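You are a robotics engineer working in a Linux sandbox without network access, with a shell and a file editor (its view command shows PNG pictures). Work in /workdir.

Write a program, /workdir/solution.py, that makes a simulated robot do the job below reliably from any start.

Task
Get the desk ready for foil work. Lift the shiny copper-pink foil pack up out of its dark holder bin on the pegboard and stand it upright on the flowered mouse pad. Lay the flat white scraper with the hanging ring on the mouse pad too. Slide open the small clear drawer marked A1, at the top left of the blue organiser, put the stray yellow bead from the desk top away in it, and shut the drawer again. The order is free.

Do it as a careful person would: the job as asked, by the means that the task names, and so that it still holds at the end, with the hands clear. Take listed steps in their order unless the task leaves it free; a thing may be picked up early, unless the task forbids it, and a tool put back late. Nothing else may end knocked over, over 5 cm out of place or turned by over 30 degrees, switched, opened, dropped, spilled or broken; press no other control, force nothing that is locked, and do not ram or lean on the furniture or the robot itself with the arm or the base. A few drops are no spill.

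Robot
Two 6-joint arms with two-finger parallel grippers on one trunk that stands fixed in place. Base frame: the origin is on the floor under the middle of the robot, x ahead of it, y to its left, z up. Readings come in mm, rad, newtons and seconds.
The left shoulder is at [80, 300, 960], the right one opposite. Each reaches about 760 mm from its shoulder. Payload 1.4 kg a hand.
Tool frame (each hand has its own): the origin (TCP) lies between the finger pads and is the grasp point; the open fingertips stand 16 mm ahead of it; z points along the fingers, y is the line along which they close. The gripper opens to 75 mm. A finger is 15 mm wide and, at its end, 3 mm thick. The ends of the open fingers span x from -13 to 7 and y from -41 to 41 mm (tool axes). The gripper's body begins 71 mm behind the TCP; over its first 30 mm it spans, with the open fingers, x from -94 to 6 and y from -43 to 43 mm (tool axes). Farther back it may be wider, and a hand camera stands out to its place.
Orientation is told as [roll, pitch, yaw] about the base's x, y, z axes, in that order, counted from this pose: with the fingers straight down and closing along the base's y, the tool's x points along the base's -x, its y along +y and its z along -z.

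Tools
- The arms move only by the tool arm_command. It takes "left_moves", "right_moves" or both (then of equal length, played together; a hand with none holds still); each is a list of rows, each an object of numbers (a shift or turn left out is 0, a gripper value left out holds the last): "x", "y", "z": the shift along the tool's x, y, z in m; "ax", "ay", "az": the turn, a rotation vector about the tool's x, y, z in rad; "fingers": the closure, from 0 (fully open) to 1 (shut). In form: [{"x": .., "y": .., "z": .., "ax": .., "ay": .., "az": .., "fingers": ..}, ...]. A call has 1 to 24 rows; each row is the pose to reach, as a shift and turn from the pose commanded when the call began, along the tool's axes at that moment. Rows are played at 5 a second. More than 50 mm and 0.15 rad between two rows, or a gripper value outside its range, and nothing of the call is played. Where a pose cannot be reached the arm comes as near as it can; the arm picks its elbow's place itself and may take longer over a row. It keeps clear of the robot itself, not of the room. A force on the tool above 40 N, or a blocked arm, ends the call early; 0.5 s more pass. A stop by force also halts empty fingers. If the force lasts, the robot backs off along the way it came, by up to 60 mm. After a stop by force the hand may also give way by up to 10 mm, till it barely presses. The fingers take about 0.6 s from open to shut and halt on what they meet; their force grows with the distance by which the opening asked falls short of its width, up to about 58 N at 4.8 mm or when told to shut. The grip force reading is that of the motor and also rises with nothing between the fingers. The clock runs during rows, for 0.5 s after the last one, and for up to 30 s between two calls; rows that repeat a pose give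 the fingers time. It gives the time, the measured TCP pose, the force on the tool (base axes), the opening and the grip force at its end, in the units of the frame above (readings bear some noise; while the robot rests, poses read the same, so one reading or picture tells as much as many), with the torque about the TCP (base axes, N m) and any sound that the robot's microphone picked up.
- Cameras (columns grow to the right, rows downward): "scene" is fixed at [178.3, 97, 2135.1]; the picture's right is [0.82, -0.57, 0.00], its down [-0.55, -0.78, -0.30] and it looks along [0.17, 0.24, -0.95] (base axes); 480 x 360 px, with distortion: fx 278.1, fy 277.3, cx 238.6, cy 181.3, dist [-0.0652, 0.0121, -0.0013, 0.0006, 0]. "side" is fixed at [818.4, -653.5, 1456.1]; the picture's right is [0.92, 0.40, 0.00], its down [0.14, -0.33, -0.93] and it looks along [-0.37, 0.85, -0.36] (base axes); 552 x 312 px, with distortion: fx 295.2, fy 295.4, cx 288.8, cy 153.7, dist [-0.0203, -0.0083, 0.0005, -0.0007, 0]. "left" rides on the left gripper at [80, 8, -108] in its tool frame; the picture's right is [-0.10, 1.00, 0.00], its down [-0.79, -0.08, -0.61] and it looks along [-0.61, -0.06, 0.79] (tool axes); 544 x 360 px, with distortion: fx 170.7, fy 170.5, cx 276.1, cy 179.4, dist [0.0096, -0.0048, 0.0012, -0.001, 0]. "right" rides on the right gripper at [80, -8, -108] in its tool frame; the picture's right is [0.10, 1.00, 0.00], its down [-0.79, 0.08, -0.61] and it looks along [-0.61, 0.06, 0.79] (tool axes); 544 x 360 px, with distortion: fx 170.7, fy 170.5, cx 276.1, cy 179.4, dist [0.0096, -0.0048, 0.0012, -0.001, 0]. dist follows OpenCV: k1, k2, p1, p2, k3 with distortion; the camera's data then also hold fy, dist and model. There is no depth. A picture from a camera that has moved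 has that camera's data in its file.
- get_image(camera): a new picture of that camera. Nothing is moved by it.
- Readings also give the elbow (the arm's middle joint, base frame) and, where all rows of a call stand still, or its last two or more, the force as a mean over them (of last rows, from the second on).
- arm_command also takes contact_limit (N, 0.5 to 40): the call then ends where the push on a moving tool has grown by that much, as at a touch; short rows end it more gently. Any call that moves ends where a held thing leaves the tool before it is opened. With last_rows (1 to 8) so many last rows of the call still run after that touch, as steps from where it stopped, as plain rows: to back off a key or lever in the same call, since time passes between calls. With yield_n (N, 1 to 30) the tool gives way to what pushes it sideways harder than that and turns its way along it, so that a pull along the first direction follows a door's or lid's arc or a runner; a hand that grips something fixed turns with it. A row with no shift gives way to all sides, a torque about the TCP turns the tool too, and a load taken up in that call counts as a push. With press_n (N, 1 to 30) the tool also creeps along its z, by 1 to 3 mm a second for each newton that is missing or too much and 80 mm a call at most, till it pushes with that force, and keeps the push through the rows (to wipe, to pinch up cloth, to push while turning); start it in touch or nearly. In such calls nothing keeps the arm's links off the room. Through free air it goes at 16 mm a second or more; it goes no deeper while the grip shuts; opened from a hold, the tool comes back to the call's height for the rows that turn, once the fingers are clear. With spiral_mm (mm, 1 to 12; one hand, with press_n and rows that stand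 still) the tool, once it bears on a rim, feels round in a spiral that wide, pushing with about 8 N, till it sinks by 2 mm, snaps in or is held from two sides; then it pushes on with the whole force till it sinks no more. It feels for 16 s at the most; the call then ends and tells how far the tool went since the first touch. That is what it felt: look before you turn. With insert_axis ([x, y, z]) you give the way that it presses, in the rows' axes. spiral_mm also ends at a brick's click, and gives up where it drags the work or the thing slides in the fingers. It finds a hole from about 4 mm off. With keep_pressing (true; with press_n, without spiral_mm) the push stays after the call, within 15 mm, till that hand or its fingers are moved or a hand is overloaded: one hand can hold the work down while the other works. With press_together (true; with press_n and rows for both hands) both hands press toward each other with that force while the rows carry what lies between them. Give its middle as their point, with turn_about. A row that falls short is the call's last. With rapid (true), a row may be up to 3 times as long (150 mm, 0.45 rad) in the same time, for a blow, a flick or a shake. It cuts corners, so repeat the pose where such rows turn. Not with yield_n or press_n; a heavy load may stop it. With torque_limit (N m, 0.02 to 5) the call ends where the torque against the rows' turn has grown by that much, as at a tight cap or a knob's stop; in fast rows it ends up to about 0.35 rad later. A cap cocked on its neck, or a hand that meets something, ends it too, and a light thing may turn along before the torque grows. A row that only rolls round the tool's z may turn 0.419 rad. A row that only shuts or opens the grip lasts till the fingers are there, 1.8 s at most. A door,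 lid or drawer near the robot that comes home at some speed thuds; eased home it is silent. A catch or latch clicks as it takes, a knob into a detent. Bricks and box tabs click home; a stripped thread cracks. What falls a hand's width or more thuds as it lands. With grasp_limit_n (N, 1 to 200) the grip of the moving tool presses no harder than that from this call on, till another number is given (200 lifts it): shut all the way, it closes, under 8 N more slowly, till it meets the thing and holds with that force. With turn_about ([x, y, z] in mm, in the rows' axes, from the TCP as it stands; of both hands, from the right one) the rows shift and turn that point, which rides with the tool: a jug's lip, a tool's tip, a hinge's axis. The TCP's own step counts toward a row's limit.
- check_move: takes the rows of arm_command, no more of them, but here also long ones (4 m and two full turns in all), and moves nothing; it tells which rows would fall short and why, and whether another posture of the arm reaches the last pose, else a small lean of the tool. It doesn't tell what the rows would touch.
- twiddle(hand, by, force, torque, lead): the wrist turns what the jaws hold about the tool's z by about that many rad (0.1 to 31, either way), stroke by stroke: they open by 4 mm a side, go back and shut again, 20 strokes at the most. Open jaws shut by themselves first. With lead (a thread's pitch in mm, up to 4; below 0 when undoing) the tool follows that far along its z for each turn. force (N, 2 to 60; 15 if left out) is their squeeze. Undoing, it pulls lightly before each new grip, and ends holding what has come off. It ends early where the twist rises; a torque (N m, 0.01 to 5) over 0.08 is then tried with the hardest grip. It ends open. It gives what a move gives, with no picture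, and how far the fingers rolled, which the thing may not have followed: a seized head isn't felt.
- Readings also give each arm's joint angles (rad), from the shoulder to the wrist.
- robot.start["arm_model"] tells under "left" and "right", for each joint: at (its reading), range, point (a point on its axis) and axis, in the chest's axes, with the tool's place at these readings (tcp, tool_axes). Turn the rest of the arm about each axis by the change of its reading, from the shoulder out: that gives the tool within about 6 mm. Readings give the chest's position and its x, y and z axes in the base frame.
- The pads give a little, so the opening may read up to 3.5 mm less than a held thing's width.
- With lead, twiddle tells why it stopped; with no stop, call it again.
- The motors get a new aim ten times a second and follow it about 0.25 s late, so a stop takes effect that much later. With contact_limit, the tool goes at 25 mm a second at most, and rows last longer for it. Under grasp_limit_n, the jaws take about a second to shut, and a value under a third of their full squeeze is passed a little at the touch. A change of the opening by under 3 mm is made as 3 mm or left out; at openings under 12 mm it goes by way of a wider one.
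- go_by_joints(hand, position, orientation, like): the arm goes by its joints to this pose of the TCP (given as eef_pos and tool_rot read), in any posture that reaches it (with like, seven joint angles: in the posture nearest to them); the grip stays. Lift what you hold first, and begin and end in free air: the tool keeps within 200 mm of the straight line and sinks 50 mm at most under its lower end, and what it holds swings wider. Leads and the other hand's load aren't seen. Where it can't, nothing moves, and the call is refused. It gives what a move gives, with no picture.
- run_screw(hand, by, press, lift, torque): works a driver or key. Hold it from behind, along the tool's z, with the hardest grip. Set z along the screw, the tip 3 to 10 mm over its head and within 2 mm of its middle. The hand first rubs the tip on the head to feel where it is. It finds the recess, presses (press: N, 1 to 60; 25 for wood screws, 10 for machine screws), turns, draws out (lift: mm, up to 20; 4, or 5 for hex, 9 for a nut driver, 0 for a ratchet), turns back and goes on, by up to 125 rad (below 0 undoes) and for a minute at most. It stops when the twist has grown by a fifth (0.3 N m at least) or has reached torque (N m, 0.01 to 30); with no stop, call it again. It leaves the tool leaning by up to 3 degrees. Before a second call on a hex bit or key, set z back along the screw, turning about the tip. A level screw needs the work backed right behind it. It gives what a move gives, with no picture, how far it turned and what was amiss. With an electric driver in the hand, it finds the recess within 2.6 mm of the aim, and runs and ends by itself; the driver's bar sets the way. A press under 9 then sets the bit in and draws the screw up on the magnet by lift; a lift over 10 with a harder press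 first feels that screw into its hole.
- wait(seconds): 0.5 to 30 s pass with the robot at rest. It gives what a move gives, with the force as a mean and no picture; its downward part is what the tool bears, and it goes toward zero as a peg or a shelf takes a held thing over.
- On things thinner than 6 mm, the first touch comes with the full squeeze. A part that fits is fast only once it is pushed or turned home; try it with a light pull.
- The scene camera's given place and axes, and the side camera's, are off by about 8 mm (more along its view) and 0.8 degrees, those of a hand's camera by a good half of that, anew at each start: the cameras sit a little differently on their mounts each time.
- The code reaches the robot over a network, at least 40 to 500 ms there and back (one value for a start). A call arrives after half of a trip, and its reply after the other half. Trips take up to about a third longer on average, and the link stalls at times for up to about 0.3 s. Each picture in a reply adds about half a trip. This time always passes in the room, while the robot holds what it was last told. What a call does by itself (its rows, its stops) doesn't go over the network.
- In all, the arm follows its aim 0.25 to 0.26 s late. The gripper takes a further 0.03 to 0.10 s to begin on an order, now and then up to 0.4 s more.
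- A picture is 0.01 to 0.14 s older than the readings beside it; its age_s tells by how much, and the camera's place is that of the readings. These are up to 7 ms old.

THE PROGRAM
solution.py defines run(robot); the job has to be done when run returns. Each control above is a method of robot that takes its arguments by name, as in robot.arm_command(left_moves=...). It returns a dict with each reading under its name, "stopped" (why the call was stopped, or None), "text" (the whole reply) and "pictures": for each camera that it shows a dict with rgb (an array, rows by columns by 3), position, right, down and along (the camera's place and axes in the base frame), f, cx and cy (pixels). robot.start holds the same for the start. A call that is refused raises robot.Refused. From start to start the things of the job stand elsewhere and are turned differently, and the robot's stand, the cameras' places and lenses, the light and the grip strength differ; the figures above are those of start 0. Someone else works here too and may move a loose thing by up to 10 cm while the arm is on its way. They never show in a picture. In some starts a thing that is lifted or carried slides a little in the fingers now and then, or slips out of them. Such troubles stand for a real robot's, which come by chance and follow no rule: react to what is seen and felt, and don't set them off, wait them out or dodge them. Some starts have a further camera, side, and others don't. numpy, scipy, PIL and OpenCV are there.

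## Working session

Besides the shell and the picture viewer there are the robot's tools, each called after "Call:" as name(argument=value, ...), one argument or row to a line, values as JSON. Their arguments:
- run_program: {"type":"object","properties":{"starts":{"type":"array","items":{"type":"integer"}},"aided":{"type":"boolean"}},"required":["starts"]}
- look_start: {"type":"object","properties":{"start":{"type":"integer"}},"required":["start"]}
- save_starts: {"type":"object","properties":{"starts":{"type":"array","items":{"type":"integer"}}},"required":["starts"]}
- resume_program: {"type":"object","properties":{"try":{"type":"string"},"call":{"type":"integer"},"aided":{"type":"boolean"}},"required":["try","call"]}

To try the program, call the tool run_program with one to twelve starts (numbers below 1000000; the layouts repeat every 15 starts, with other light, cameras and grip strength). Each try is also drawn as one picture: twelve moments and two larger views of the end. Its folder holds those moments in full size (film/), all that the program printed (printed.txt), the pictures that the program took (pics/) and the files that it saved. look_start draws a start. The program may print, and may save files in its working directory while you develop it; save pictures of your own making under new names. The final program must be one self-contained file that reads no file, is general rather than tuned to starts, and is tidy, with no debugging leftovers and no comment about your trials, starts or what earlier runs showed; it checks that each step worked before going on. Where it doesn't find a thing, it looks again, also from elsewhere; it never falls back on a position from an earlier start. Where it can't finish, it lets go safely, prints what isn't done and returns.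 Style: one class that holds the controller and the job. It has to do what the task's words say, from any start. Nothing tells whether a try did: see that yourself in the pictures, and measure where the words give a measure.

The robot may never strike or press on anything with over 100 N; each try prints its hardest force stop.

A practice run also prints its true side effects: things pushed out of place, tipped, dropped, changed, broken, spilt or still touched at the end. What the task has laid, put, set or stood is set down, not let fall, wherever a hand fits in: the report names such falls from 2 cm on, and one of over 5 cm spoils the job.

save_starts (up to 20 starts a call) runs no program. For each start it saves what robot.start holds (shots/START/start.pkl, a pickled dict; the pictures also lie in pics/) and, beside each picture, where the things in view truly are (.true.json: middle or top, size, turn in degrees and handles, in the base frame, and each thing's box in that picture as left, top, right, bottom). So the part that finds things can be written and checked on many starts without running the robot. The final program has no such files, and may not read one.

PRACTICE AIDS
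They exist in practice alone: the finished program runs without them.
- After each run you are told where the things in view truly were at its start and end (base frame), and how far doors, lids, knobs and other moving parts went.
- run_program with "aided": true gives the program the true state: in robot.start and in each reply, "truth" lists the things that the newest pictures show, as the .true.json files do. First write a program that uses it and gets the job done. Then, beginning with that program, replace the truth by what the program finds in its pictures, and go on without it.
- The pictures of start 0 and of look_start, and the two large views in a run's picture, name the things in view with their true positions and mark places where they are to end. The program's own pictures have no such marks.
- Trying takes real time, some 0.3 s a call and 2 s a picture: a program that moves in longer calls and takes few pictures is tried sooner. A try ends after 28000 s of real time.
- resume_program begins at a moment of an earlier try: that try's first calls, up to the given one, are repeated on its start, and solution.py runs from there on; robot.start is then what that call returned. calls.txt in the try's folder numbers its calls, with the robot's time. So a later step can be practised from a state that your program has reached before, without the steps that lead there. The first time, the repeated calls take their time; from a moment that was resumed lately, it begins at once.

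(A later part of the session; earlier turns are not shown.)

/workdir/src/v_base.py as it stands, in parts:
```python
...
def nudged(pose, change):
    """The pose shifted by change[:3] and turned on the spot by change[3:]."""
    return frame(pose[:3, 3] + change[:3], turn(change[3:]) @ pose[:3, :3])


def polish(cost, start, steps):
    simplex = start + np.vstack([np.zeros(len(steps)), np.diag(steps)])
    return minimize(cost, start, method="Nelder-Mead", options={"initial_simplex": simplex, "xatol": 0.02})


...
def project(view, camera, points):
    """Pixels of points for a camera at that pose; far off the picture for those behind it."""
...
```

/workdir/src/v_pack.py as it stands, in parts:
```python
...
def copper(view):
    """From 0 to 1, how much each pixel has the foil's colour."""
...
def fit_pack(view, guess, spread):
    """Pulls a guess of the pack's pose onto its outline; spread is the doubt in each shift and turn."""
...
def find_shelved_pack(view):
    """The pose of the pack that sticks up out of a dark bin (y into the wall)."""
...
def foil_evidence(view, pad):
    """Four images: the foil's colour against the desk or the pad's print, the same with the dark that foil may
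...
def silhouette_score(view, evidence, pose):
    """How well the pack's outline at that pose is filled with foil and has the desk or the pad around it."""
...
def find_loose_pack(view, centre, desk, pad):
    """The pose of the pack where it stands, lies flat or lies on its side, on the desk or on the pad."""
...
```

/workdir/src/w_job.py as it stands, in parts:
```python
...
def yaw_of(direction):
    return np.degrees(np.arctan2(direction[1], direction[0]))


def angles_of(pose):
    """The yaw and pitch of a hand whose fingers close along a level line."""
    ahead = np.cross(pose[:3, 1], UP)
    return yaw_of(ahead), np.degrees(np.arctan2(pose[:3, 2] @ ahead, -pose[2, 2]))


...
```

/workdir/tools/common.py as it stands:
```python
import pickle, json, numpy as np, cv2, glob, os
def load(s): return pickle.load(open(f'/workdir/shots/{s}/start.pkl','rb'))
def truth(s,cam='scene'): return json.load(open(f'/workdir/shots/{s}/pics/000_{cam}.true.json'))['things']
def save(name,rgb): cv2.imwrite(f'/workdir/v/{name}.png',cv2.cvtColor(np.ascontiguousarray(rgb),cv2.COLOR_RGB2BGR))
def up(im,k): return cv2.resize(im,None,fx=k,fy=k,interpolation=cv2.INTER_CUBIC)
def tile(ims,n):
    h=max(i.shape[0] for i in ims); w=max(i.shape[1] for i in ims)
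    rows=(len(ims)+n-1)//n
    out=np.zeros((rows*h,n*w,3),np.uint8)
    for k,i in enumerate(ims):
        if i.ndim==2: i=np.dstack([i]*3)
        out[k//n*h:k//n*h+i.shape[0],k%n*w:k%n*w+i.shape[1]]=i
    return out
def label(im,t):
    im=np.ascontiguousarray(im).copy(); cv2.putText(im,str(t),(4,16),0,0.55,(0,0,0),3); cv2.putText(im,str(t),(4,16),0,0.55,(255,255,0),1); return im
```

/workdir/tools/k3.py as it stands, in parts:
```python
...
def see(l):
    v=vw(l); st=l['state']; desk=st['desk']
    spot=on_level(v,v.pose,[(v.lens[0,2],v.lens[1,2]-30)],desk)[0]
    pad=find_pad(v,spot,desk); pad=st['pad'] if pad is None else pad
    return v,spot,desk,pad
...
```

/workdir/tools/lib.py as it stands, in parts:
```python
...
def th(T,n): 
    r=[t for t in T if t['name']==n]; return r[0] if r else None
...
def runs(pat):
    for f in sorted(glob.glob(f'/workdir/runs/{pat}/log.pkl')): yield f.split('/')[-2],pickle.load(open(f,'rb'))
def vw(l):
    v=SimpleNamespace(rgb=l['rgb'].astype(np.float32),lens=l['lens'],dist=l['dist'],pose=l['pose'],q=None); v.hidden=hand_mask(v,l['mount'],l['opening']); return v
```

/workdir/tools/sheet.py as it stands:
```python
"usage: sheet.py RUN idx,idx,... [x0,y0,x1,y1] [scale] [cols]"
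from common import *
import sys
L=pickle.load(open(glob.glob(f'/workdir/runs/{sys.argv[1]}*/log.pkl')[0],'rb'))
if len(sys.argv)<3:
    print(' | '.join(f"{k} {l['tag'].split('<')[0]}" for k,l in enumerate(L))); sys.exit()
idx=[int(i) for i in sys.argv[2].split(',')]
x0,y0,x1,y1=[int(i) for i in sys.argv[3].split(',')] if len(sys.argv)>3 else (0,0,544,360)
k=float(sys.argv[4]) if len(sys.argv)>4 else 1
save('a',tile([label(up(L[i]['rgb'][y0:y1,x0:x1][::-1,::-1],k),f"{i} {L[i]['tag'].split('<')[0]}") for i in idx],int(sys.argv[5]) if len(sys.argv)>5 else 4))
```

```bash
cd /workdir && cat tools/k3.py tools/k4.py tools/k1.py tools/rep.py; cat exp/e11.py; ls runs | tail -30
```

```text
from lib import *
import sys
def cases():
    if os.path.exists('/tmp/packviews.pkl') and 'fresh' not in sys.argv: return pickle.load(open('/tmp/packviews.pkl','rb'))
    out=[]
    for name,L in runs('0[0-9][0-9]_*'):
        if not isinstance(L[0],dict) or 'state' not in L[0] or 'rgb' not in L[0]: continue
        n=0
        for k,l in enumerate(L):
            t=th(l['truth'] or [],'foil flake pack'); st=l['state']
            if t and t['centre'][2]<830 and st.get('load') is None and st.get('pad') is not None and (t['centre'][2]<790 or n<1):
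                if out and any(o[0]==name and np.linalg.norm(o[2]['pose']-l['pose'])<8 and np.linalg.norm(np.array(o[3]['centre'])-t['centre'])<3 for o in out): continue
                out.append((name,k,l,t)); n+=t['centre'][2]>790
    pickle.dump(out,open('/tmp/packviews.pkl','wb')); return out
def see(l):
    v=vw(l); st=l['state']; desk=st['desk']
    spot=on_level(v,v.pose,[(v.lens[0,2],v.lens[1,2]-30)],desk)[0]
    pad=find_pad(v,spot,desk); pad=st['pad'] if pad is None else pad
    return v,spot,desk,pad
if __name__=='__main__':
    C=cases(); print(len(C)); line_=[]
    for name,k,l,t in C:
        v,spot,desk,pad=see(l)
        p=find_loose_pack(v,spot,desk,pad); c=np.array(t['centre'])
        px=project(v,v.pose,c); vis=in_picture(v,px,10) and not v.hidden[int(px[1]),int(px[0])]
        e=None if v.q[1] is None else np.linalg.norm(v.q[1][:3,3]-c)
        if (vis and c[2]<790) or p is not None: line_.append(f"{name[:3]}/{name[9:]}:{k} z{c[2]:.0f} r{np.linalg.norm(c-v.pose[:3,3]):.0f} q{v.q[0]} e{e if e is None else round(e)}{'' if p is not None and e<25 else ' MISS' if p is None else ' WRONG'}")
    print(' | '.join(line_))
from k3 import *
want=sys.argv[1].split(',')
ims=[]
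for name,k,l,t in cases():
    if f"{name[:3]}/{name[9:]}:{k}" not in want: continue
    v,spot,desk,pad=see(l); p=find_loose_pack(v,spot,desk,pad); ev=foil_evidence(v,pad)
    c=project(v,v.pose,np.array(t['centre'])); x0=int(np.clip(c[0]-80,0,384)); y0=int(np.clip(c[1]-60,0,240))
    im=up(l['rgb'][y0:y0+120,x0:x0+160],2.5).copy(); e=up((255*ev[y0:y0+120,x0:x0+160,:3]).astype(np.uint8),2.5).copy()
    if v.q[1] is not None:
        h=cv2.convexHull(((project(v,v.pose,carry(v.q[1],PACK_CORNERS))-[x0,y0])*2.5).astype(np.int32)); cv2.polylines(im,[h],True,(0,255,0)); cv2.polylines(e,[h],True,(255,255,255))
    ims+=[label(im[::-1,::-1],f'{name[:3]}/{name[9:]}:{k} {v.q[0]}'),e[::-1,::-1]]
save('a',tile(ims,4))
from lib import *
class Fake:
    def __init__(s,n): s.start=load(n)
    def check_move(s,**k): return {'text':'every row is in reach'}
def offline(run,k,n=None):
    L=dict(runs(run))[run]; l=L[k]
    d=FoilDesk(Fake(int(run.split('start')[1])%15 if n is None else n))
    d.__dict__.update(l['state']); d.mount=l['mount']; d.joints=l['joints']; d.opening=75.
    return d,l
if __name__=='__main__':
    d,l=offline('020_start8',32); v=vw(l)
    print(d.shoulder,d.desk,d.drawer_out,d.organiser[:3,3])
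    xs,ys=np.arange(130,680,25),np.arange(480,-260,-30)
    P=np.array([[(x,y,d.desk+8) for x in xs] for y in ys],float)
    def cover(pose):
        cam=pose@d.mount; px=project(v,cam,P); ok=in_picture(v,px,14)
        ok&=sample(v.hidden.astype(float),px,0)<.5
        s=P-cam[:3,3]; r=np.linalg.norm(s,axis=2); return ok&(r<520)&(-s[...,2]/r>.3)
    tot=np.zeros(P.shape[:2],int)
    for p in d.desk_views():
        ok=d.reachable(p); c=d.clearance(p,75); print(p[:3,3],ok,round(c),d.route(p) is not None)
        if ok and c>0: tot+=cover(p)
    print('    ',' '.join(f'{x//10:2d}' for x in xs))
    for y,r in zip(ys,tot): print(f'{y:4d}',' '.join(f'{a:2d}' if a else ' .' for a in r))
    need=(tot==0)&(P[...,0]<330)&(P[...,0]>150)&(P[...,1]<400)&(P[...,1]>-100)
    out=[]
    for x in (220,250,280,310,340):
      for y in (100,150,200,250,300):
        for h in (150,190,230):
          for yaw in (-100,-80,-60,-40,-20,0,20,40):
            for pitch in (-25,-15,0,15):
                p=hand(np.array([x,y,d.desk+h]),yaw,pitch)
                n=(cover(p)&need).sum()
                if n>0.6*need.sum() and d.clearance(p,75)>25 and d.reachable(p,shifted(p,20*UP)): out.append((n,x,y,h,yaw,pitch,round(d.clearance(p,75))))
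    print(need.sum()); [print(o) for o in sorted(out,reverse=True)[:25]]
def rep(f,a,b):
    f='/workdir/src/'+f
    s=open(f).read(); assert s.count(a)==1,(f,a,s.count(a)); open(f,'w').write(s.replace(a,b))


class Dropper(Dev):
    "Lets the pack go once, so that the recovery can be practised."
    plan = None
    def play(s, aims, opening=None, **o):
        if s.load is not None and s.plan and opening is None:
            for k, a in enumerate(aims):
                if s.plan(s, a):
                    s.plan = None
                    if k: super().play(aims[:k], opening, **o)
                    s.robot.arm_command(left_moves=[{'fingers': 0.0}] * 5)
                    r = s.robot.arm_command(left_moves=[{'fingers': 1.0}] * 5) if s.shut else s.robot.last
                    s.read(r); s.aim, s.aim_known, s.load = s.reading, False, None
                    s.say('DROPPED', s.tool[:3, 3]); print('dropped', s.tool[:3, 3])
                    raise RuntimeError('the pack slipped out of the fingers')
        return super().play(aims, opening, **o)


def run(robot):
    d = Dropper(robot)
    try:
        d.calibrate(); d.survey()
        key = min(PLANS, key=lambda k: np.linalg.norm(d.bead[:2, 3] - k)); kind, v = PLANS[key]
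        d.shut = kind == 'low' and v > 930
        d.plan = (lambda s, a: a[2, 3] - s.load.taken[2, 3] > v) if kind == 'bin' else (lambda s, a: a[2, 3] < v)
        print(kind, v, d.attempt(d.stand_pack)); d.attempt(d.withdraw); d.look()
        print(th(d.robot.truth))
    except Exception:
        d.say(traceback.format_exc()); print(traceback.format_exc()[-500:])
    pickle.dump(d.log, open('log.pkl', 'wb'))
th = lambda T: [(t['centre'], t['tilt']) for t in T if t['name'].startswith('foil')]
PLANS = {(354, 99): ('bin', 45), (412, 45): ('low', 960), (306, 15): ('low', 920), (301, -45): ('low', 1000), (461, 52): ('low', 940), (249, 71): ('bin', 70)}
019_start12
019_start5
019_start8
020_start1
020_start8
021_start8
022_start8
023_start0
023_start11
023_start3
023_start7
024_start300
024_start301
024_start302
024_start303
024_start304
024_start305
024_start306
024_start307
025_start200
025_start202
025_start204
026_start200
026_start202
027_start0
027_start11
027_start3
027_start5
027_start7
027_start8
```

```bash
cd /workdir && cat src/z_dev.py; cat tools/lib.py | head -60
```

```text
import pickle, traceback, inspect
np.set_printoptions(precision=1, suppress=True, linewidth=250)


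def where():
    names = [f.function + ':' + str(f.lineno) for f in inspect.stack()[2:10] if f.function not in ('run', '<module>', 'play', 'look', 'go', 'settle', 'feel', 'fingers', 'travel', 'attempt', 'tried', 'wrapped') and 'solution' in f.filename]
    return '<'.join(names[:2])


class Spy:
    def __init__(s, robot):
        s.r = robot; s.start = robot.start; s.last = robot.start; s.pic = None; s.truth = None; s.n = 0; s.say = None
    def __getattr__(s, k):
        return getattr(s.r, k)
    def arm_command(s, **k):
        s.n += 1; s.last = s.r.arm_command(**k); return s.last
    def go_by_joints(s, **k):
        s.n += 1; s.last = s.r.go_by_joints(**k); s.say(f'#{s.n} by joints', np.array(k['position']), s.last['left_eef_pos'], s.last['clock']); return s.last
    def check_move(s, **k):
        s.n += 1; r = s.r.check_move(**k)
        if 'every row' not in r['text']: s.say(f'#{s.n} check_move', r['text'][:200].replace('\n', ' '))
        return r
    def get_image(s, **k):
        s.n += 1; r = s.r.get_image(**k); s.truth = r.get('truth'); return r


class Dev(FoilDesk):
    def __init__(s, robot):
        s.log = []; s.out = open('trace.txt', 'w'); s.quiet = False; s.steps = []
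        super().__init__(Spy(robot)); s.robot.say = s.say
    def say(s, *a):
        print(*a, file=s.out, flush=True)
    def play(s, aims, opening=None, **o):
        ok = False
        try:
            super().play(aims, opening, **o); ok = True
        finally:
            r = s.robot.last; s.steps.append((s.tool[:3, 3], difference(s.aim, s.reading)[:3]))
            extra = [l[:120] for l in r['text'].split('\n') if 'sound' in l or 'heard' in l or 'out of reach' in l]
            if not s.quiet or not ok or extra:
                s.say(f"#{s.robot.n} t{r['clock']:.0f}", where(), 'at', s.tool[:3, 3], np.round(angles_of(s.tool)), 'lag', difference(s.reading, s.aim)[:3], 'F', r['left_contact_force'], 'w', r['left_width'], r['left_grip_force'], '' if ok else 'STOP ' + (r['stopped'] or '')[:160], extra or '')
    def settle(s, goal, *a, **k):
        n = s.robot.n; s.quiet = True
        try: super().settle(goal, *a, **k)
        finally: s.quiet = False
        r = s.robot.last
        s.say(f"#{s.robot.n} t{r['clock']:.0f}", where(), 'settle', s.robot.n - n, 'err', difference(s.tool, goal)[:3], 'lead', difference(s.aim, s.reading)[:3], 'F', r['left_contact_force'], 'w', r['left_width'])
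    def feel(s, goal, way, *a, **k):
        s.quiet = True; s.steps = []
        try: ok = super().feel(goal, way, *a, **k)
        finally: s.quiet = False
        r = s.robot.last
        s.say(f"#{s.robot.n} t{r['clock']:.0f}", where(), 'FEEL', round(ok, 1), 'err', difference(s.tool, goal)[:3], 'lead', difference(s.aim, s.reading)[:3], 'F', r['left_contact_force'], 'gap/lead', ' '.join(f'{(goal[:3, 3] - p) @ way:.1f}/{l @ way:.0f}' for p, l in s.steps))
        return ok
    def inspect_drawer(s):
        v = super().inspect_drawer(); s.say('   DRAWER', s.drawer_out, 'mark', s.shut_mark, 'q', v.q); return v
    def tried(s, step):
        def wrapped():
            try: step()
            except Exception as e:
                s.say('TROUBLE', step.__name__, repr(e), '' if isinstance(e, RuntimeError) else traceback.format_exc()); raise
        wrapped.__name__ = step.__name__
        return super().tried(wrapped)
    def look(s):
        v = super().look()
        s.log.append(dict(tag=where(), rgb=v.rgb.astype(np.uint8), lens=v.lens, dist=v.dist, pose=v.pose, tool=s.tool, mount=s.mount, opening=s.opening, truth=s.robot.truth, joints=s.joints, n=s.robot.n,
                          state={k: x for k, x in s.__dict__.items() if k in ('organiser', 'desk', 'pad', 'bead', 'scraper', 'pack', 'drawer_out', 'offsets', 'load')}))
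        s.say(f'#{s.robot.n} LOOK', len(s.log) - 1, where())
        return v


_swing = pack_swing
def pack_swing(view, *a):
    r = _swing(view, *a); print('swing', view.q, file=open('extra.txt', 'a')); return r


def run(robot):
    d = Dev(robot)
    try:
        d.run()
    except Exception:
        d.say(traceback.format_exc()); print(traceback.format_exc()[-500:])
    pickle.dump(d.log, open('log.pkl', 'wb'))
import sys; sys.path.insert(0,'/workdir/tools')
from common import *
import time
for f in sorted(glob.glob('/workdir/src/v_*.py'),key=lambda f:(not f.endswith('v_base.py'),f)): exec(compile(open(f).read(),f,'exec'))
np.set_printoptions(precision=1,suppress=True,linewidth=170)
def logs(pat): 
    for f in sorted(glob.glob(f'/workdir/runs/{pat}/log.pkl')): yield int(f.split('start')[1].split('/')[0]),pickle.load(open(f,'rb'))
def th(T,n): 
    r=[t for t in T if t['name']==n]; return r[0] if r else None
def hd(a): return np.array([np.cos(np.radians(a)),np.sin(np.radians(a)),0])
from kin import rpy,Arm,tool
def nominal(d,h='left'):
    v=make_view(d['pictures'][h]); return inverse(frame(d[h+'_eef_pos'],rpy(d[h+'_tool_rot'])))@v.pose
def calibrated(s,L,only=None,verbose=False):
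    "sets l['v'], l['cam'] (calibrated pose), l['tool']"
    d=load(s); nom=nominal(d); ch=make_chain(d['arm_model']['left'],np.array(d['chest position']))
    tips=[[],[]];sight=[]
    for l in L:
        v=l['v']=make_view(l['pic'])
        l['q']=solve(ch,v.pose@inverse(nom),np.array(l['read']['left_joint angles'])[JOINTS])[0]
        c=find_organiser(v) if only is None or l['tag'] in only else None
        l['c']=c
        if c is not None: sight.append((l['q'],c))
    m=fit_mount([l['v'] for l in L if l['read']['left_width']>74.5],nom)
    off,O=fit_offsets(ch,m,sight)
    if verbose: print(s,'mount',m[:3,3]-nom[:3,3],'off',np.degrees(off),'O',O[:3,3],np.degrees(np.arctan2(O[1,0],O[0,0])).round(1),'handle err',carry(O,[37.75,-12,-32])-th(truth(s),'bead organiser drawer')['handles'][0])
    for l in L: l['tool']=forward(ch,l['q']+off); l['cam']=l['tool']@m
    return off,O,m
exec(compile(open('/workdir/src/w_job.py').read(),'w_job.py','exec'))
def runs(pat):
    for f in sorted(glob.glob(f'/workdir/runs/{pat}/log.pkl')): yield f.split('/')[-2],pickle.load(open(f,'rb'))
def vw(l):
    v=SimpleNamespace(rgb=l['rgb'].astype(np.float32),lens=l['lens'],dist=l['dist'],pose=l['pose'],q=None); v.hidden=hand_mask(v,l['mount'],l['opening']); return v
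```

```bash
cd /workdir/tools && grep -n "TROUBLE\|DROPPED\|LOOK" ../runs/027_start3/trace.txt | sed -n 10,60p | cut -c1-130; python - <<'E'
from lib import *
for run in ('027_start3','027_start11'):
    L=dict(runs(run))[run]
    for k,l in enumerate(L):
        t=th(l['truth'] or [],'foil flake pack'); st=l['state']
        if k>14: print(run,k,l['tag'][:28],None if t is None else (np.round(t['centre']),t['tilt']),None if st['pack'] is None else st['pack'][:3,3], np.round(angles_of(l['tool'])), l['tool'][:3,3])
E
```

```text
22:#32 LOOK 9 search:1108<search_desk:1115
24:#36 LOOK 10 search:1108<stand_pack:1484
26:#38 LOOK 11 take_shelved_pack:1411<stand_pack:1486
28:#40 LOOK 12 take_shelved_pack:1411<stand_pack:1486
30:#42 LOOK 13 take_shelved_pack:1411<stand_pack:1486
40:#54 LOOK 14 take_shelved_pack:1427<stand_pack:1486
42:DROPPED [407.    3.2 966.1]
43:TROUBLE stand_pack RuntimeError('the pack slipped out of the fingers') 
49:#65 LOOK 15 search:1108<search_desk:1115
51:#68 LOOK 16 search:1108<search_desk:1115
53:#71 LOOK 17 search:1108<search_desk:1115
55:#74 LOOK 18 search:1108<search_desk:1115
57:#77 LOOK 19 search:1108<search_desk:1115
59:#80 LOOK 20 search:1108<search_desk:1115
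61:#83 LOOK 21 search:1108<search_desk:1115
64:#88 LOOK 22 hover:1181<take_loose_pack:1445
66:#92 LOOK 23 hover:1181<take_loose_pack:1445
81:#128 LOOK 24 hover:1181<take_loose_pack:1445
83:#132 LOOK 25 hover:1181<take_loose_pack:1445
85:#135 LOOK 26 search:1108<search_desk:1115
87:#139 LOOK 27 hover:1181<take_loose_pack:1445
89:#143 LOOK 28 hover:1181<take_loose_pack:1445
91:#146 LOOK 29 search:1108<search_desk:1115
93:#150 LOOK 30 hover:1181<take_loose_pack:1445
94:TROUBLE stand_pack RuntimeError("the foil pack isn't where it was seen") 
99:#156 LOOK 31 search:1108<search_desk:1115
101:#159 LOOK 32 search:1108<search_desk:1115
103:#162 LOOK 33 search:1108<search_desk:1115
106:#167 LOOK 34 hover:1181<take_loose_pack:1445
108:#171 LOOK 35 hover:1181<take_loose_pack:1445
110:#174 LOOK 36 search:1108<search_desk:1115
112:#178 LOOK 37 hover:1181<take_loose_pack:1445
114:#182 LOOK 38 hover:1181<take_loose_pack:1445
116:#185 LOOK 39 search:1108<search_desk:1115
118:#189 LOOK 40 hover:1181<take_loose_pack:1445
119:TROUBLE stand_pack RuntimeError("the foil pack isn't where it was seen") 
124:#195 LOOK 41 search:1108<search_desk:1115
126:#198 LOOK 42 search:1108<search_desk:1115
128:#201 LOOK 43 search:1108<search_desk:1115
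131:#206 LOOK 44 hover:1181<take_loose_pack:1445
133:#210 LOOK 45 hover:1181<take_loose_pack:1445
135:#213 LOOK 46 search:1108<search_desk:1115
137:#217 LOOK 47 hover:1181<take_loose_pack:1445
139:#221 LOOK 48 hover:1181<take_loose_pack:1445
141:#224 LOOK 49 search:1108<search_desk:1115
143:#228 LOOK 50 hover:1181<take_loose_pack:1445
144:TROUBLE stand_pack RuntimeError("the foil pack isn't where it was seen") 
149:#234 LOOK 51 search:1108<search_desk:1115
151:#237 LOOK 52 search:1108<search_desk:1115
153:#240 LOOK 53 search:1108<search_desk:1115
156:#245 LOOK 54 hover:1181<take_loose_pack:1445
027_start3 15 search:1108<search_desk:1115 (array([324., -52., 749.]), 89) None [-47.  26.] [391.3 -65.6 904.5]
027_start3 16 search:1108<search_desk:1115 (array([324., -52., 749.]), 89) None [-15.  20.] [302.2 236.  970.3]
027_start3 17 search:1108<search_desk:1115 (array([324., -52., 749.]), 89) None [-45.  29.] [288.1  70.7 950.4]
027_start3 18 search:1108<search_desk:1115 (array([324., -52., 749.]), 89) None [-80.   0.] [330.6 299.2 950. ]
027_start3 19 search:1108<search_desk:1115 (array([324., -52., 749.]), 89) None [10. 10.] [276.6 337.7 920.2]
027_start3 20 search:1108<search_desk:1115 (array([324., -52., 749.]), 89) None [-59.  35.] [274.5 -69.4 928.7]
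027_start3 21 search:1108<search_desk:1115 (array([324., -52., 749.]), 89) [316.  -52.9 761.1] [-48.  25.] [389.3 -68.5 954.1]
027_start3 22 hover:1181<take_loose_pack:1 (array([324., -52., 749.]), 89) None [-115.   15.] [320.9 -53.  866.1]
027_start3 23 hover:1181<take_loose_pack:1 (array([324., -52., 749.]), 89) None [-111.   16.] [327.8 -54.9 831.5]
027_start3 24 hover:1181<take_loose_pack:1 (array([331., 175., 747.]), 90) None [-25. -14.] [367.  154.4 830.9]
027_start3 25 hover:1181<take_loose_pack:1 (array([331., 175., 747.]), 90) None [-26.  40.] [326.5 182.  904.5]
027_start3 26 search:1108<search_desk:1115 (array([331., 175., 747.]), 90) None [-24.  10.] [297.9 195.6 900.2]
027_start3 27 hover:1181<take_loose_pack:1 (array([331., 175., 747.]), 90) None [-25. -15.] [371.5 158.5 826.7]
027_start3 28 hover:1181<take_loose_pack:1 (array([331., 175., 747.]), 90) None [-26.  40.] [331.9 182.9 906.1]
027_start3 29 search:1108<search_desk:1115 (array([331., 175., 747.]), 90) None [-24.  10.] [299.7 196.2 897.8]
027_start3 30 hover:1181<take_loose_pack:1 (array([331., 175., 747.]), 90) None [-26. -15.] [370.  155.  827.3]
027_start3 31 search:1108<search_desk:1115 (array([331., 175., 747.]), 90) None [-47.  24.] [390.4 -65.6 895.2]
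027_start3 32 search:1108<search_desk:1115 (array([331., 175., 747.]), 90) None [-15.  20.] [306.  234.8 970.8]
027_start3 33 search:1108<search_desk:1115 (array([331., 175., 747.]), 90) [334.5 174.1 743.6] [-47.  25.] [394.  -62.4 953.9]
027_start3 34 hover:1181<take_loose_pack:1 (array([331., 175., 747.]), 90) None [-26. -14.] [372.4 154.5 828.4]
027_start3 35 hover:1181<take_loose_pack:1 (array([331., 175., 747.]), 90) None [-26.  40.] [330.6 181.6 906.6]
027_start3 36 search:1108<search_desk:1115 (array([331., 175., 747.]), 90) None [-24.  11.] [301.8 195.3 899.2]
027_start3 37 hover:1181<take_loose_pack:1 (array([331., 175., 747.]), 90) None [-26. -15.] [369.2 156.1 826.9]
027_start3 38 hover:1181<take_loose_pack:1 (array([331., 175., 747.]), 90) None [-25.  40.] [328.2 182.  905.4]
027_start3 39 search:1108<search_desk:1115 (array([331., 175., 747.]), 90) None [-24.  10.] [299.7 194.4 899.8]
027_start3 40 hover:1181<take_loose_pack:1 (array([331., 175., 747.]), 90) None [-25. -14.] [370.1 157.2 828. ]
027_start3 41 search:1108<search_desk:1115 (array([331., 175., 747.]), 90) None [-48.  24.] [387.8 -66.2 895.1]
027_start3 42 search:1108<search_desk:1115 (array([331., 175., 747.]), 90) None [-15.  20.] [303.9 235.7 971.4]
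027_start3 43 search:1108<search_desk:1115 (array([331., 175., 747.]), 90) [334.5 173.3 743.6] [-47.  26.] [391.1 -62.5 954.7]
027_start3 44 hover:1181<take_loose_pack:1 (array([331., 175., 747.]), 90) None [-27. -14.] [373.  154.9 828.8]
027_start3 45 hover:1181<take_loose_pack:1 (array([331., 175., 747.]), 90) None [-26.  40.] [330.8 182.6 905.7]
027_start3 46 search:1108<search_desk:1115 (array([331., 175., 747.]), 90) None [-23.  10.] [300.5 194.4 900.1]
027_start3 47 hover:1181<take_loose_pack:1 (array([331., 175., 747.]), 90) None [-25. -15.] [372.9 158.6 827. ]
027_start3 48 hover:1181<take_loose_pack:1 (array([331., 175., 747.]), 90) None [-26.  40.] [330.5 182.6 905.2]
027_start3 49 search:1108<search_desk:1115 (array([331., 175., 747.]), 90) None [-23.  10.] [302.6 194.9 899.6]
027_start3 50 hover:1181<take_loose_pack:1 (array([331., 175., 747.]), 90) None [-26. -14.] [371.4 155.9 826.4]
027_start3 51 search:1108<search_desk:1115 (array([331., 175., 747.]), 90) None [-47.  24.] [393.8 -65.4 896. ]
027_start3 52 search:1108<search_desk:1115 (array([331., 175., 747.]), 90) None [-15.  20.] [304.2 234.8 969.9]
027_start3 53 search:1108<search_desk:1115 (array([331., 175., 747.]), 90) [334.4 173.6 743.6] [-47.  26.] [395.6 -62.8 953.5]
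027_start3 54 hover:1181<take_loose_pack:1 (array([331., 175., 747.]), 90) None [-26. -15.] [368.7 154.8 829.1]
027_start3 55 hover:1181<take_loose_pack:1 (array([331., 175., 747.]), 90) None [-26.  40.] [330.1 183.4 905.7]
027_start3 56 search:1108<search_desk:1115 (array([331., 175., 747.]), 90) None [-24.  10.] [299.4 195.7 899.9]
027_start3 57 hover:1181<take_loose_pack:1 (array([331., 175., 747.]), 90) None [-25. -15.] [369.4 157.3 826.8]
027_start3 58 hover:1181<take_loose_pack:1 (array([331., 175., 747.]), 90) None [-26.  40.] [329.5 181.9 907.6]
027_start3 59 hover:1181<take_loose_pack:1 (array([331., 175., 747.]), 90) None [-27.  16.] [375.7 151.4 826.7]
027_start3 60  (array([331., 175., 747.]), 90) None [-15.  20.] [303.4 235.4 970.1]
027_start11 15 search:1108<search_desk:1115 (array([494., 152., 747.]), 90) None [-46.  26.] [427.9 -85.  906.9]
027_start11 16 search:1108<search_desk:1115 (array([494., 152., 747.]), 90) None [-15.  20.] [304.9 234.4 971. ]
027_start11 17 search:1108<search_desk:1115 (array([494., 152., 747.]), 90) [487.8 149.9 744.9] [-46.  26.] [432.1 -91.4 956. ]
027_start11 18 hover:1181<take_loose_pack:1 (array([494., 152., 747.]), 90) None [58. 30.] [483.1 144.7 830.1]
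027_start11 19 search:1108<search_desk:1115 (array([494., 152., 747.]), 90) None [-19.  25.] [406.4 177.  899.7]
027_start11 20 hover:1181<take_loose_pack:1 (array([494., 152., 747.]), 90) None [59. 45.] [479.3 133.2 829.4]
027_start11 21 search:1108<search_desk:1115 (array([494., 152., 747.]), 90) None [-19.  24.] [404.3 179.2 895. ]
027_start11 22 hover:1181<take_loose_pack:1 (array([494., 152., 747.]), 90) None [60. 45.] [478.1 134.7 829.4]
027_start11 23 search:1108<search_desk:1115 (array([494., 152., 747.]), 90) None [-19.  24.] [403.2 179.5 896.4]
027_start11 24 hover:1181<take_loose_pack:1 (array([494., 152., 747.]), 90) None [60. 45.] [478.6 134.4 829.5]
027_start11 25 search:1108<search_desk:1115 (array([494., 152., 747.]), 90) None [-19.  24.] [402.8 179.5 893.6]
027_start11 26 hover:1181<take_loose_pack:1 (array([494., 152., 747.]), 90) None [60. 45.] [479.1 133.2 830.2]
027_start11 27 search:1108<search_desk:1115 (array([494., 152., 747.]), 90) None [-19.  24.] [403.5 180.2 894. ]
027_start11 28 search:1108<search_desk:1115 (array([494., 152., 747.]), 90) None [-46.  26.] [433.1 -91.9 905.5]
027_start11 29 search:1108<search_desk:1115 (array([494., 152., 747.]), 90) None [-15.  21.] [306.7 234.3 971.1]
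027_start11 30 search:1108<search_desk:1115 (array([494., 152., 747.]), 90) [488.5 150.2 744.9] [-46.  26.] [432.3 -90.6 957.9]
027_start11 31 hover:1181<take_loose_pack:1 (array([494., 152., 747.]), 90) None [59. 30.] [485.7 144.5 830.9]
027_start11 32 search:1108<search_desk:1115 (array([494., 152., 747.]), 90) None [-19.  25.] [405.6 178.3 899.7]
027_start11 33 hover:1181<take_loose_pack:1 (array([494., 152., 747.]), 90) None [59. 30.] [486.7 147.6 831.4]
027_start11 34 search:1108<search_desk:1115 (array([494., 152., 747.]), 90) None [-19.  25.] [406.9 177.6 899.6]
027_start11 35 hover:1181<take_loose_pack:1 (array([494., 152., 747.]), 90) None [59. 30.] [487.4 148.1 830.9]
027_start11 36 search:1108<search_desk:1115 (array([494., 152., 747.]), 90) None [-19.  25.] [407.5 178.8 899. ]
027_start11 37 hover:1181<take_loose_pack:1 (array([494., 152., 747.]), 90) None [60. 45.] [477.9 133.9 829.1]
027_start11 38 search:1108<search_desk:1115 (array([494., 152., 747.]), 90) None [-19.  24.] [402.8 180.  895.4]
027_start11 39 hover:1181<take_loose_pack:1 (array([494., 152., 747.]), 90) None [59. 45.] [478.9 134.6 830. ]
027_start11 40 search:1108<search_desk:1115 (array([494., 152., 747.]), 90) None [-19.  24.] [402.7 178.5 894.1]
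027_start11 41 search:1108<search_desk:1115 (array([494., 152., 747.]), 90) None [-46.  26.] [434.3 -93.6 905.7]
027_start11 42 search:1108<search_desk:1115 (array([494., 152., 747.]), 90) None [-15.  20.] [304.3 234.6 971.2]
027_start11 43 search:1108<search_desk:1115 (array([494., 152., 747.]), 90) [487.5 150.9 744.9] [-46.  26.] [435.5 -90.6 956.1]
027_start11 44 hover:1181<take_loose_pack:1 (array([494., 152., 747.]), 90) None [60. 30.] [483.2 144.5 830.9]
027_start11 45 search:1108<search_desk:1115 (array([494., 152., 747.]), 90) None [-19.  25.] [403.6 178.8 899.7]
027_start11 46 hover:1181<take_loose_pack:1 (array([494., 152., 747.]), 90) None [59. 30.] [487.  148.7 830.7]
027_start11 47 search:1108<search_desk:1115 (array([494., 152., 747.]), 90) None [-19.  25.] [406.9 178.2 899.4]
027_start11 48 hover:1181<take_loose_pack:1 (array([494., 152., 747.]), 90) None [59. 30.] [487.9 148.6 831.5]
027_start11 49 search:1108<search_desk:1115 (array([494., 152., 747.]), 90) None [-19.  25.] [406.5 177.3 899.1]
027_start11 50 hover:1181<take_loose_pack:1 (array([494., 152., 747.]), 90) None [59. 30.] [486.1 149.8 831. ]
027_start11 51 search:1108<search_desk:1115 (array([494., 152., 747.]), 90) None [-19.  25.] [406.3 178.9 899.2]
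027_start11 52 hover:1181<take_loose_pack:1 (array([494., 152., 747.]), 90) None [59. 30.] [488.4 148.3 830.4]
027_start11 53 search:1108<search_desk:1115 (array([494., 152., 747.]), 90) None [-19.  25.] [407.8 177.6 900.6]
027_start11 54 search:1108<search_desk:1115 (array([494., 152., 747.]), 90) None [-46.  26.] [434.3 -90.6 903.8]
027_start11 55 search:1108<search_desk:1115 (array([494., 152., 747.]), 90) None [-15.  20.] [305.2 234.6 971.6]
027_start11 56 search:1108<search_desk:1115 (array([494., 152., 747.]), 90) [487.8 149.6 744.9] [-46.  26.] [431.8 -89.8 956.9]
027_start11 57 hover:1181<take_loose_pack:1 (array([494., 152., 747.]), 90) None [58. 30.] [485.1 145.  831.4]
027_start11 58 search:1108<search_desk:1115 (array([494., 152., 747.]), 90) None [-19.  25.] [405.3 177.9 899.6]
027_start11 59 hover:1181<take_loose_pack:1 (array([494., 152., 747.]), 90) None [60. 45.] [478.2 134.8 830. ]
027_start11 60 search:1108<search_desk:1115 (array([494., 152., 747.]), 90) None [-19.  25.] [404.9 179.9 896. ]
027_start11 61 hover:1181<take_loose_pack:1 (array([494., 152., 747.]), 90) None [60. 30.] [486.5 148.7 831. ]
027_start11 62 search:1108<search_desk:1115 (array([494., 152., 747.]), 90) None [-19.  25.] [408.1 178.4 899.9]
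027_start11 63 hover:1181<take_loose_pack:1 (array([494., 152., 747.]), 90) None [60. 45.] [479.4 132.8 830.7]
027_start11 64 search:1108<search_desk:1115 (array([494., 152., 747.]), 90) None [-19.  24.] [403.8 179.8 896.3]
027_start11 65 hover:1181<take_loose_pack:1 (array([494., 152., 747.]), 90) None [60. 45.] [478.5 134.7 829.5]
027_start11 66 search:1108<search_desk:1115 (array([494., 152., 747.]), 90) None [-19.  25.] [403.4 179.  897.4]
027_start11 67  (array([494., 152., 747.]), 90) None [-15.  20.] [303.8 234.8 971.8]
```

```bash
cd /workdir/tools && cat > k5.py <<'E'
from k3 import *
rng=np.random.default_rng(0)
for run,pairs in (('027_start3',[(21,22),(21,23),(26,27),(33,34),(36,37),(43,44),(56,57),(56,59)]),('027_start11',[(17,18),(19,20),(21,22),(30,31),(32,33),(43,44),(58,59)])):
    L=dict(runs(run))[run]
    for a,b in pairs:
        v,spot,desk,pad=see(L[a]); g=find_loose_pack(v,spot,desk,pad); c=np.array(th(L[b]['truth'],'foil flake pack')['centre']); qa=v.q[0]
        if g is None: print(run,a,'none'); continue
        v,spot,desk,pad=see(L[b]); ev=foil_evidence(v,pad)
        placed=lambda x: nudged(g,np.array([x[0],x[1],0,0,0,x[2]]))
        miss=lambda x: -silhouette_score(v,ev,placed(x))
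        f=polish(miss,np.zeros(3),(6,6,0.06))
        p=fit_pack(v,g,np.array([8,8,2,0.01,0.01,0.08]))
        print(run,a,b,'far',g[:3,3]-c,qa,'sil',placed(f.x)[:3,3]-c,round(np.degrees(f.x[2])),round(-miss(np.zeros(3)),2),round(-f.fun,2),'edge',None if p is None else p[:3,3]-c, v.q)
E
python k5.py; python sheet.py 027_start11 17,18,19,20 >/dev/null; cp ../v/a.png ../v/b.png; python sheet.py 027_start3 26,27,33,34
```

```text
027_start3 21 none
027_start3 21 none
027_start3 26 27 far [ 4.2 -1.5 -3.4] 0.8 sil [ 0.6 -0.6 -3.4] 1 0.76 0.82 edge [ 0.6 -2.  -0.2] ([np.int64(46), np.int64(47)], 124, 127)
027_start3 33 none
027_start3 36 37 far [ 4.3 -1.2 -3.4] 0.8 sil [ 1.  -0.6 -3.4] 1 0.78 0.84 edge [ 0.7 -1.9 -0.3] ([np.int64(46), np.int64(46)], 124, 127)
027_start3 43 none
027_start3 56 57 far [ 3.7 -1.5 -3.4] 0.8 sil [ 0.7 -0.8 -3.4] 1 0.76 0.81 edge [ 0.7 -2.1 -0.4] ([np.int64(44), np.int64(44)], 123, 127)
027_start3 56 59 far [ 3.7 -1.5 -3.4] 0.8 sil [ 26.5 -10.8  -3.4] 3 0.27 0.67 edge [ 1.3 -2.  -2.8] ([np.int64(41), np.int64(23)], 83, 86)
027_start11 17 none
027_start11 19 20 far [-3.7 -1.3 -2.1] 0.65 sil [-2.1 -1.2 -2.1] 1 0.33 0.34 edge None ([np.int64(46), np.int64(0)], 67, 67)
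027_start11 21 22 far [-3.8 -1.3 -2.1] 0.64 sil [-3.1 -0.5 -2.1] 1 0.3 0.32 edge None ([np.int64(46), np.int64(0)], 64, 64)
027_start11 30 none
027_start11 32 33 far [-4.3 -2.  -2.1] 0.64 sil [-4.5 -2.1 -2.1] 3 0.35 0.37 edge None ([np.int64(47), np.int64(1)], 73, 73)
027_start11 43 none
027_start11 58 59 far [-3.7 -1.3 -2.1] 0.64 sil [-1.9 -2.3 -2.1] -1 0.29 0.3 edge None ([np.int64(47), np.int64(0)], 61, 61)
```

```bash
cd /workdir/tools && sed -n 22,75p ../runs/027_start8/trace.txt | cut -c1-200; python - <<'E'
from lib import *
L=dict(runs('027_start8'))['027_start8']
for k,l in enumerate(L[:26]):
    t=th(l['truth'] or [],'foil flake pack')
    if 'shelved' in l['tag'] or 'stand_pack' in l['tag']:
        v=vw(l); p=find_shelved_pack(v)
        print(k,l['tag'][:20],t and (t['centre'],t['tilt'],t.get('turn')),None if p is None else (p[:3,3],round(yaw_of(p[:3,1]))),v.q)
E
```

```text
#33 t32 survey:1150 at [301.2 235.2 969.6] [-15.  19.] lag [-0.8  0.2 -3.9] F [0.4, -1.3, -2.0] w 75.0 0.1  
#34 LOOK 10 survey:1151
#35 t34 stand_pack:1482 at [301.3 235.2 969.8] [-15.  19.] lag [-0.7  0.2 -3.7] F [0.6, -1.0, -1.8] w 75.0 0.0  
#37 t37 search:1107<search_desk:1115 at [382.3  40.1 905.1] [-38.  25.] lag [-1.5  3.6  1.6] F [-3.5, 3.7, -0.7] w 75.0 0.1  
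#38 LOOK 11 search:1108<search_desk:1115
#40 t42 search:1107<stand_pack:1484 at [ 230.5  420.1 1209.9] [40. 85.] lag [-1.5 -0.4  0.9] F [-0.1, -0.3, 1.9] w 75.0 0.0  
#41 LOOK 12 search:1108<stand_pack:1484
#42 t46 take_shelved_pack:1410<stand_pack:1486 at [ 229.6  592.4 1311.5] [45. 85.] lag [ 0.9 -0.8  0.2] F [-0.5, -2.3, -4.3] w 75.0 0.2  
#43 LOOK 13 take_shelved_pack:1411<stand_pack:1486
#44 t47 take_shelved_pack:1410<stand_pack:1486 at [ 249.9  594.1 1288.4] [45. 85.] lag [ 0.1  1.  -1.8] F [0.5, 2.0, 2.9] w 75.0 0.1  
#45 LOOK 14 take_shelved_pack:1411<stand_pack:1486
#46 t49 take_shelved_pack:1410<stand_pack:1486 at [ 281.   620.8 1287.5] [46. 84.] lag [-1.8 -1.7 -4. ] F [-1.3, 0.4, 0.3] w 75.0 0.1  
#47 LOOK 15 take_shelved_pack:1411<stand_pack:1486
#48 t51 take_shelved_pack:1417<stand_pack:1486 at [ 287.6  627.9 1281.2] [45. 72.] lag [-0.6 -1.1  0.9] F [-1.5, -1.8, -3.6] w 75.0 0.0  
#48 t51 take_shelved_pack:1418<stand_pack:1486 settle 0 err [-0.6 -1.1  0.9] lead [ 0.6  1.1 -0.9] F [-1.5, -1.8, -3.6] w 75.0
#49 t54 take_shelved_pack:1419<stand_pack:1486 at [ 310.4  652.8 1282. ] [45. 72.] lag [-1.  -0.   2.3] F [-2.5, -2.4, -5.3] w 75.0 0.1  
#51 t55 take_shelved_pack:1420<stand_pack:1486 settle 2 err [-0.4 -0.   0.9] lead [ 1.7  0.6 -1.8] F [0.6, 0.2, 1.3] w 75.0
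#52 t58 grip:1209<take_shelved_pack:1421 at [ 316.8  658.3 1280.3] [45. 72.] lag [-1.   0.4  0.4] F [-1.5, 0.3, -0.4] w 58.9 8.0  
#53 t62 take_shelved_pack:1422<stand_pack:1486 at [ 299.5  637.1 1336. ] [45. 84.] lag [ 2.   2.4 -7.6] F [2.3, 1.6, 2.2] w 58.9 7.4  
DROPPED [ 300.1  637.4 1337.7]
TROUBLE stand_pack RuntimeError('the pack slipped out of the fingers') 
#55 t65 retreat:978 at [ 300.   637.4 1337.7] [45. 84.] lag [-0.1  0.   0. ] F [1.9, 1.5, 4.2] w 74.8 0.0  
#56 t67 retreat:980 at [ 263.6  602.1 1349.1] [45. 86.] lag [-1.1 -0.2  6.6] F [0.4, 1.1, 2.9] w 74.8 0.0  
#57 by joints [ 265.7  596.8 1353.3] [266.1, 596.9, 1352.8] 67.8
#58 t69 stand_pack:1482 at [ 264.   602.1 1348.6] [45. 86.] lag [ 0.4  0.  -0.5] F [1.2, -0.1, 0.0] w 74.8 0.0  
#61 t76 search:1107<search_desk:1115 at [386.   33.  904.9] [-39.  25.] lag [-0.   2.2  1.5] F [-3.5, 2.9, -0.9] w 74.8 0.1  
#62 LOOK 16 search:1108<search_desk:1115
#64 t82 search:1107<stand_pack:1484 at [ 231.9  419.3 1209.7] [40. 84.] lag [-0.1 -1.2  0.7] F [-0.2, 0.2, 2.7] w 74.8 0.0  
#65 LOOK 17 search:1108<stand_pack:1484
#66 t86 take_shelved_pack:1410<stand_pack:1486 at [ 301.3  602.6 1218.3] [44. 67.] lag [0. 0. 0.] F [-1.9, -1.5, -3.0] w 74.8 0.1 STOP stopped in row 17 (left hand): the force on the tool passed its l
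TROUBLE stand_pack RuntimeError('the arm was stopped on its way') 
#67 t88 retreat:978 at [ 301.6  605.1 1221. ] [44. 68.] lag [0.3 2.4 2.7] F [-1.5, -1.4, -1.4] w 74.8 0.1  
#68 t90 retreat:980 at [ 268.2  585.2 1252.1] [43. 72.] lag [ 2.6  9.1 12.4] F [0.9, -0.1, -1.4] w 74.8 0.0  
#69 by joints [ 270.6  580.8 1256.4] [270.9, 580.7, 1256.4] 90.3
#70 t92 stand_pack:1482 at [ 268.5  585.  1252.1] [43. 72.] lag [ 0.3 -0.2  0. ] F [-0.6, 0.3, -0.8] w 74.8 0.1  
#72 t97 search:1107<search_desk:1115 at [387.6  30.3 906. ] [-39.  26.] lag [0.4 2.  2.6] F [-3.8, 3.3, -1.9] w 74.8 0.1  
#73 LOOK 18 search:1108<search_desk:1115
#75 t104 search:1107<stand_pack:1484 at [ 232.7  421.  1208.3] [40. 85.] lag [ 0.7  0.5 -0.6] F [1.6, -2.7, 4.2] w 74.8 0.1  
#76 LOOK 19 search:1108<stand_pack:1484
#77 t109 take_shelved_pack:1410<stand_pack:1486 at [ 325.5  667.1 1293.5] [41. 75.] lag [0. 0. 0.] F [-0.2, 1.5, 0.6] w 74.8 0.0 STOP stopped in row 21 (left hand): the force on the tool passed its li
TROUBLE stand_pack RuntimeError('the arm was stopped on its way') 
#78 t110 retreat:978 at [ 326.5  671.8 1304.5] [41. 77.] lag [ 1.   4.5 11. ] F [-0.9, -1.2, -2.6] w 74.8 0.1  
#79 t112 retreat:980 at [ 290.6  645.4 1329. ] [42. 81.] lag [ 1.1  5.1 13.3] F [2.4, 2.0, 3.1] w 74.8 0.1  
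#80 by joints [ 292.6  640.3 1333.8] [293.3, 640.8, 1332.0] 113.0
#81 t114 stand_pack:1482 at [ 291.3  645.8 1327.3] [42. 81.] lag [ 0.7  0.4 -1.7] F [-0.5, -1.4, -2.8] w 74.8 0.0  
#84 t121 search:1107<search_desk:1115 at [390.1  29.4 905.9] [-39.  25.] lag [1.9 1.1 2.4] F [-3.6, 4.3, -1.0] w 74.8 0.1  
#85 LOOK 20 search:1108<search_desk:1115
#87 t127 search:1107<stand_pack:1484 at [ 231.9  420.1 1209.4] [40. 85.] lag [-0.1 -0.4  0.4] F [0.2, 1.0, 3.0] w 74.8 0.1  
#88 LOOK 21 search:1108<stand_pack:1484
#89 t131 take_shelved_pack:1410<stand_pack:1486 at [ 302.9  596.7 1220. ] [44. 67.] lag [0. 0. 0.] F [0.2, -0.3, 0.0] w 74.8 0.1 STOP stopped in row 16 (left hand): the force on the tool passed its li
TROUBLE stand_pack RuntimeError('the arm was stopped on its way') 
#90 t133 retreat:978 at [ 305.2  600.9 1227.3] [44. 69.] lag [2.2 4.1 7.3] F [-2.4, -2.2, -2.0] w 74.8 0.1  
#91 t135 retreat:980 at [ 274.   581.7 1256.2] [44. 73.] lag [ 4.8 10.6 11.6] F [1.7, 0.4, -3.0] w 74.8 0.0  
#92 by joints [ 276.4  577.3 1260.5] [276.7, 577.3, 1260.4] 135.6
12 search:1108<stand_pa ([320.0, 658.0, 1244.0], 0, None) (array([ 336.5,  701.6, 1263.3]), 45) ([np.int64(22), np.int64(27)], 58, 58)
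13 take_shelved_pack:14 ([320.0, 658.0, 1244.0], 0, None) (array([ 314.2,  661.3, 1243.9]), 46) ([np.int64(25), np.int64(27)], 71, 72)
14 take_shelved_pack:14 ([320.0, 658.0, 1244.0], 0, None) (array([ 315.8,  658.7, 1244.6]), 46) ([np.int64(26), np.int64(26)], 71, 71)
15 take_shelved_pack:14 ([320.0, 658.0, 1244.0], 0, None) (array([ 318.3,  660.2, 1251.9]), 45) ([np.int64(26), np.int64(26)], 63, 65)
17 search:1108<stand_pa ([323.0, 665.0, 1245.0], 17, None) (array([ 477.9,  895.8, 1332.9]), 44) ([np.int64(15), np.int64(23)], 51, 57)
19 search:1108<stand_pa ([323.0, 665.0, 1245.0], 17, None) (array([ 481.7,  903.8, 1338.7]), 45) ([np.int64(14), np.int64(24)], 55, 55)
21 search:1108<stand_pa ([325.0, 661.0, 1245.0], 18, None) (array([ 488.1,  896.7, 1336.6]), 45) ([np.int64(24), np.int64(22)], 60, 65)
23 search:1108<stand_pa ([325.0, 661.0, 1245.0], 18, None) (array([ 483.8,  893.9, 1334.9]), 45) ([np.int64(20), np.int64(23)], 58, 62)
```

```bash
cd /workdir/tools && python - <<'E'
from lib import *
L=dict(runs('027_start8'))['027_start8']
ims=[]
for k in (12,17,21):
    l=L[k]; v=vw(l); c=project(v,v.pose,np.array([320,658,1270.])); x0=int(c[0]-50); y0=int(np.clip(c[1]-45,0,270))
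    ims.append(up(l['rgb'][y0:y0+90,x0:x0+100],4)[::-1,::-1]); 
for k in (12,17,21):
    l=L[k]; v=vw(l); c=project(v,v.pose,np.array([320,658,1270.])); x0=int(c[0]-50); y0=int(np.clip(c[1]-45,0,270))
    ims.append(up(np.dstack([(255*copper(v)).astype(np.uint8)]*3)[y0:y0+90,x0:x0+100],4)[::-1,::-1])
save('a',tile(ims,3))
E
```

```text
(no output)
```

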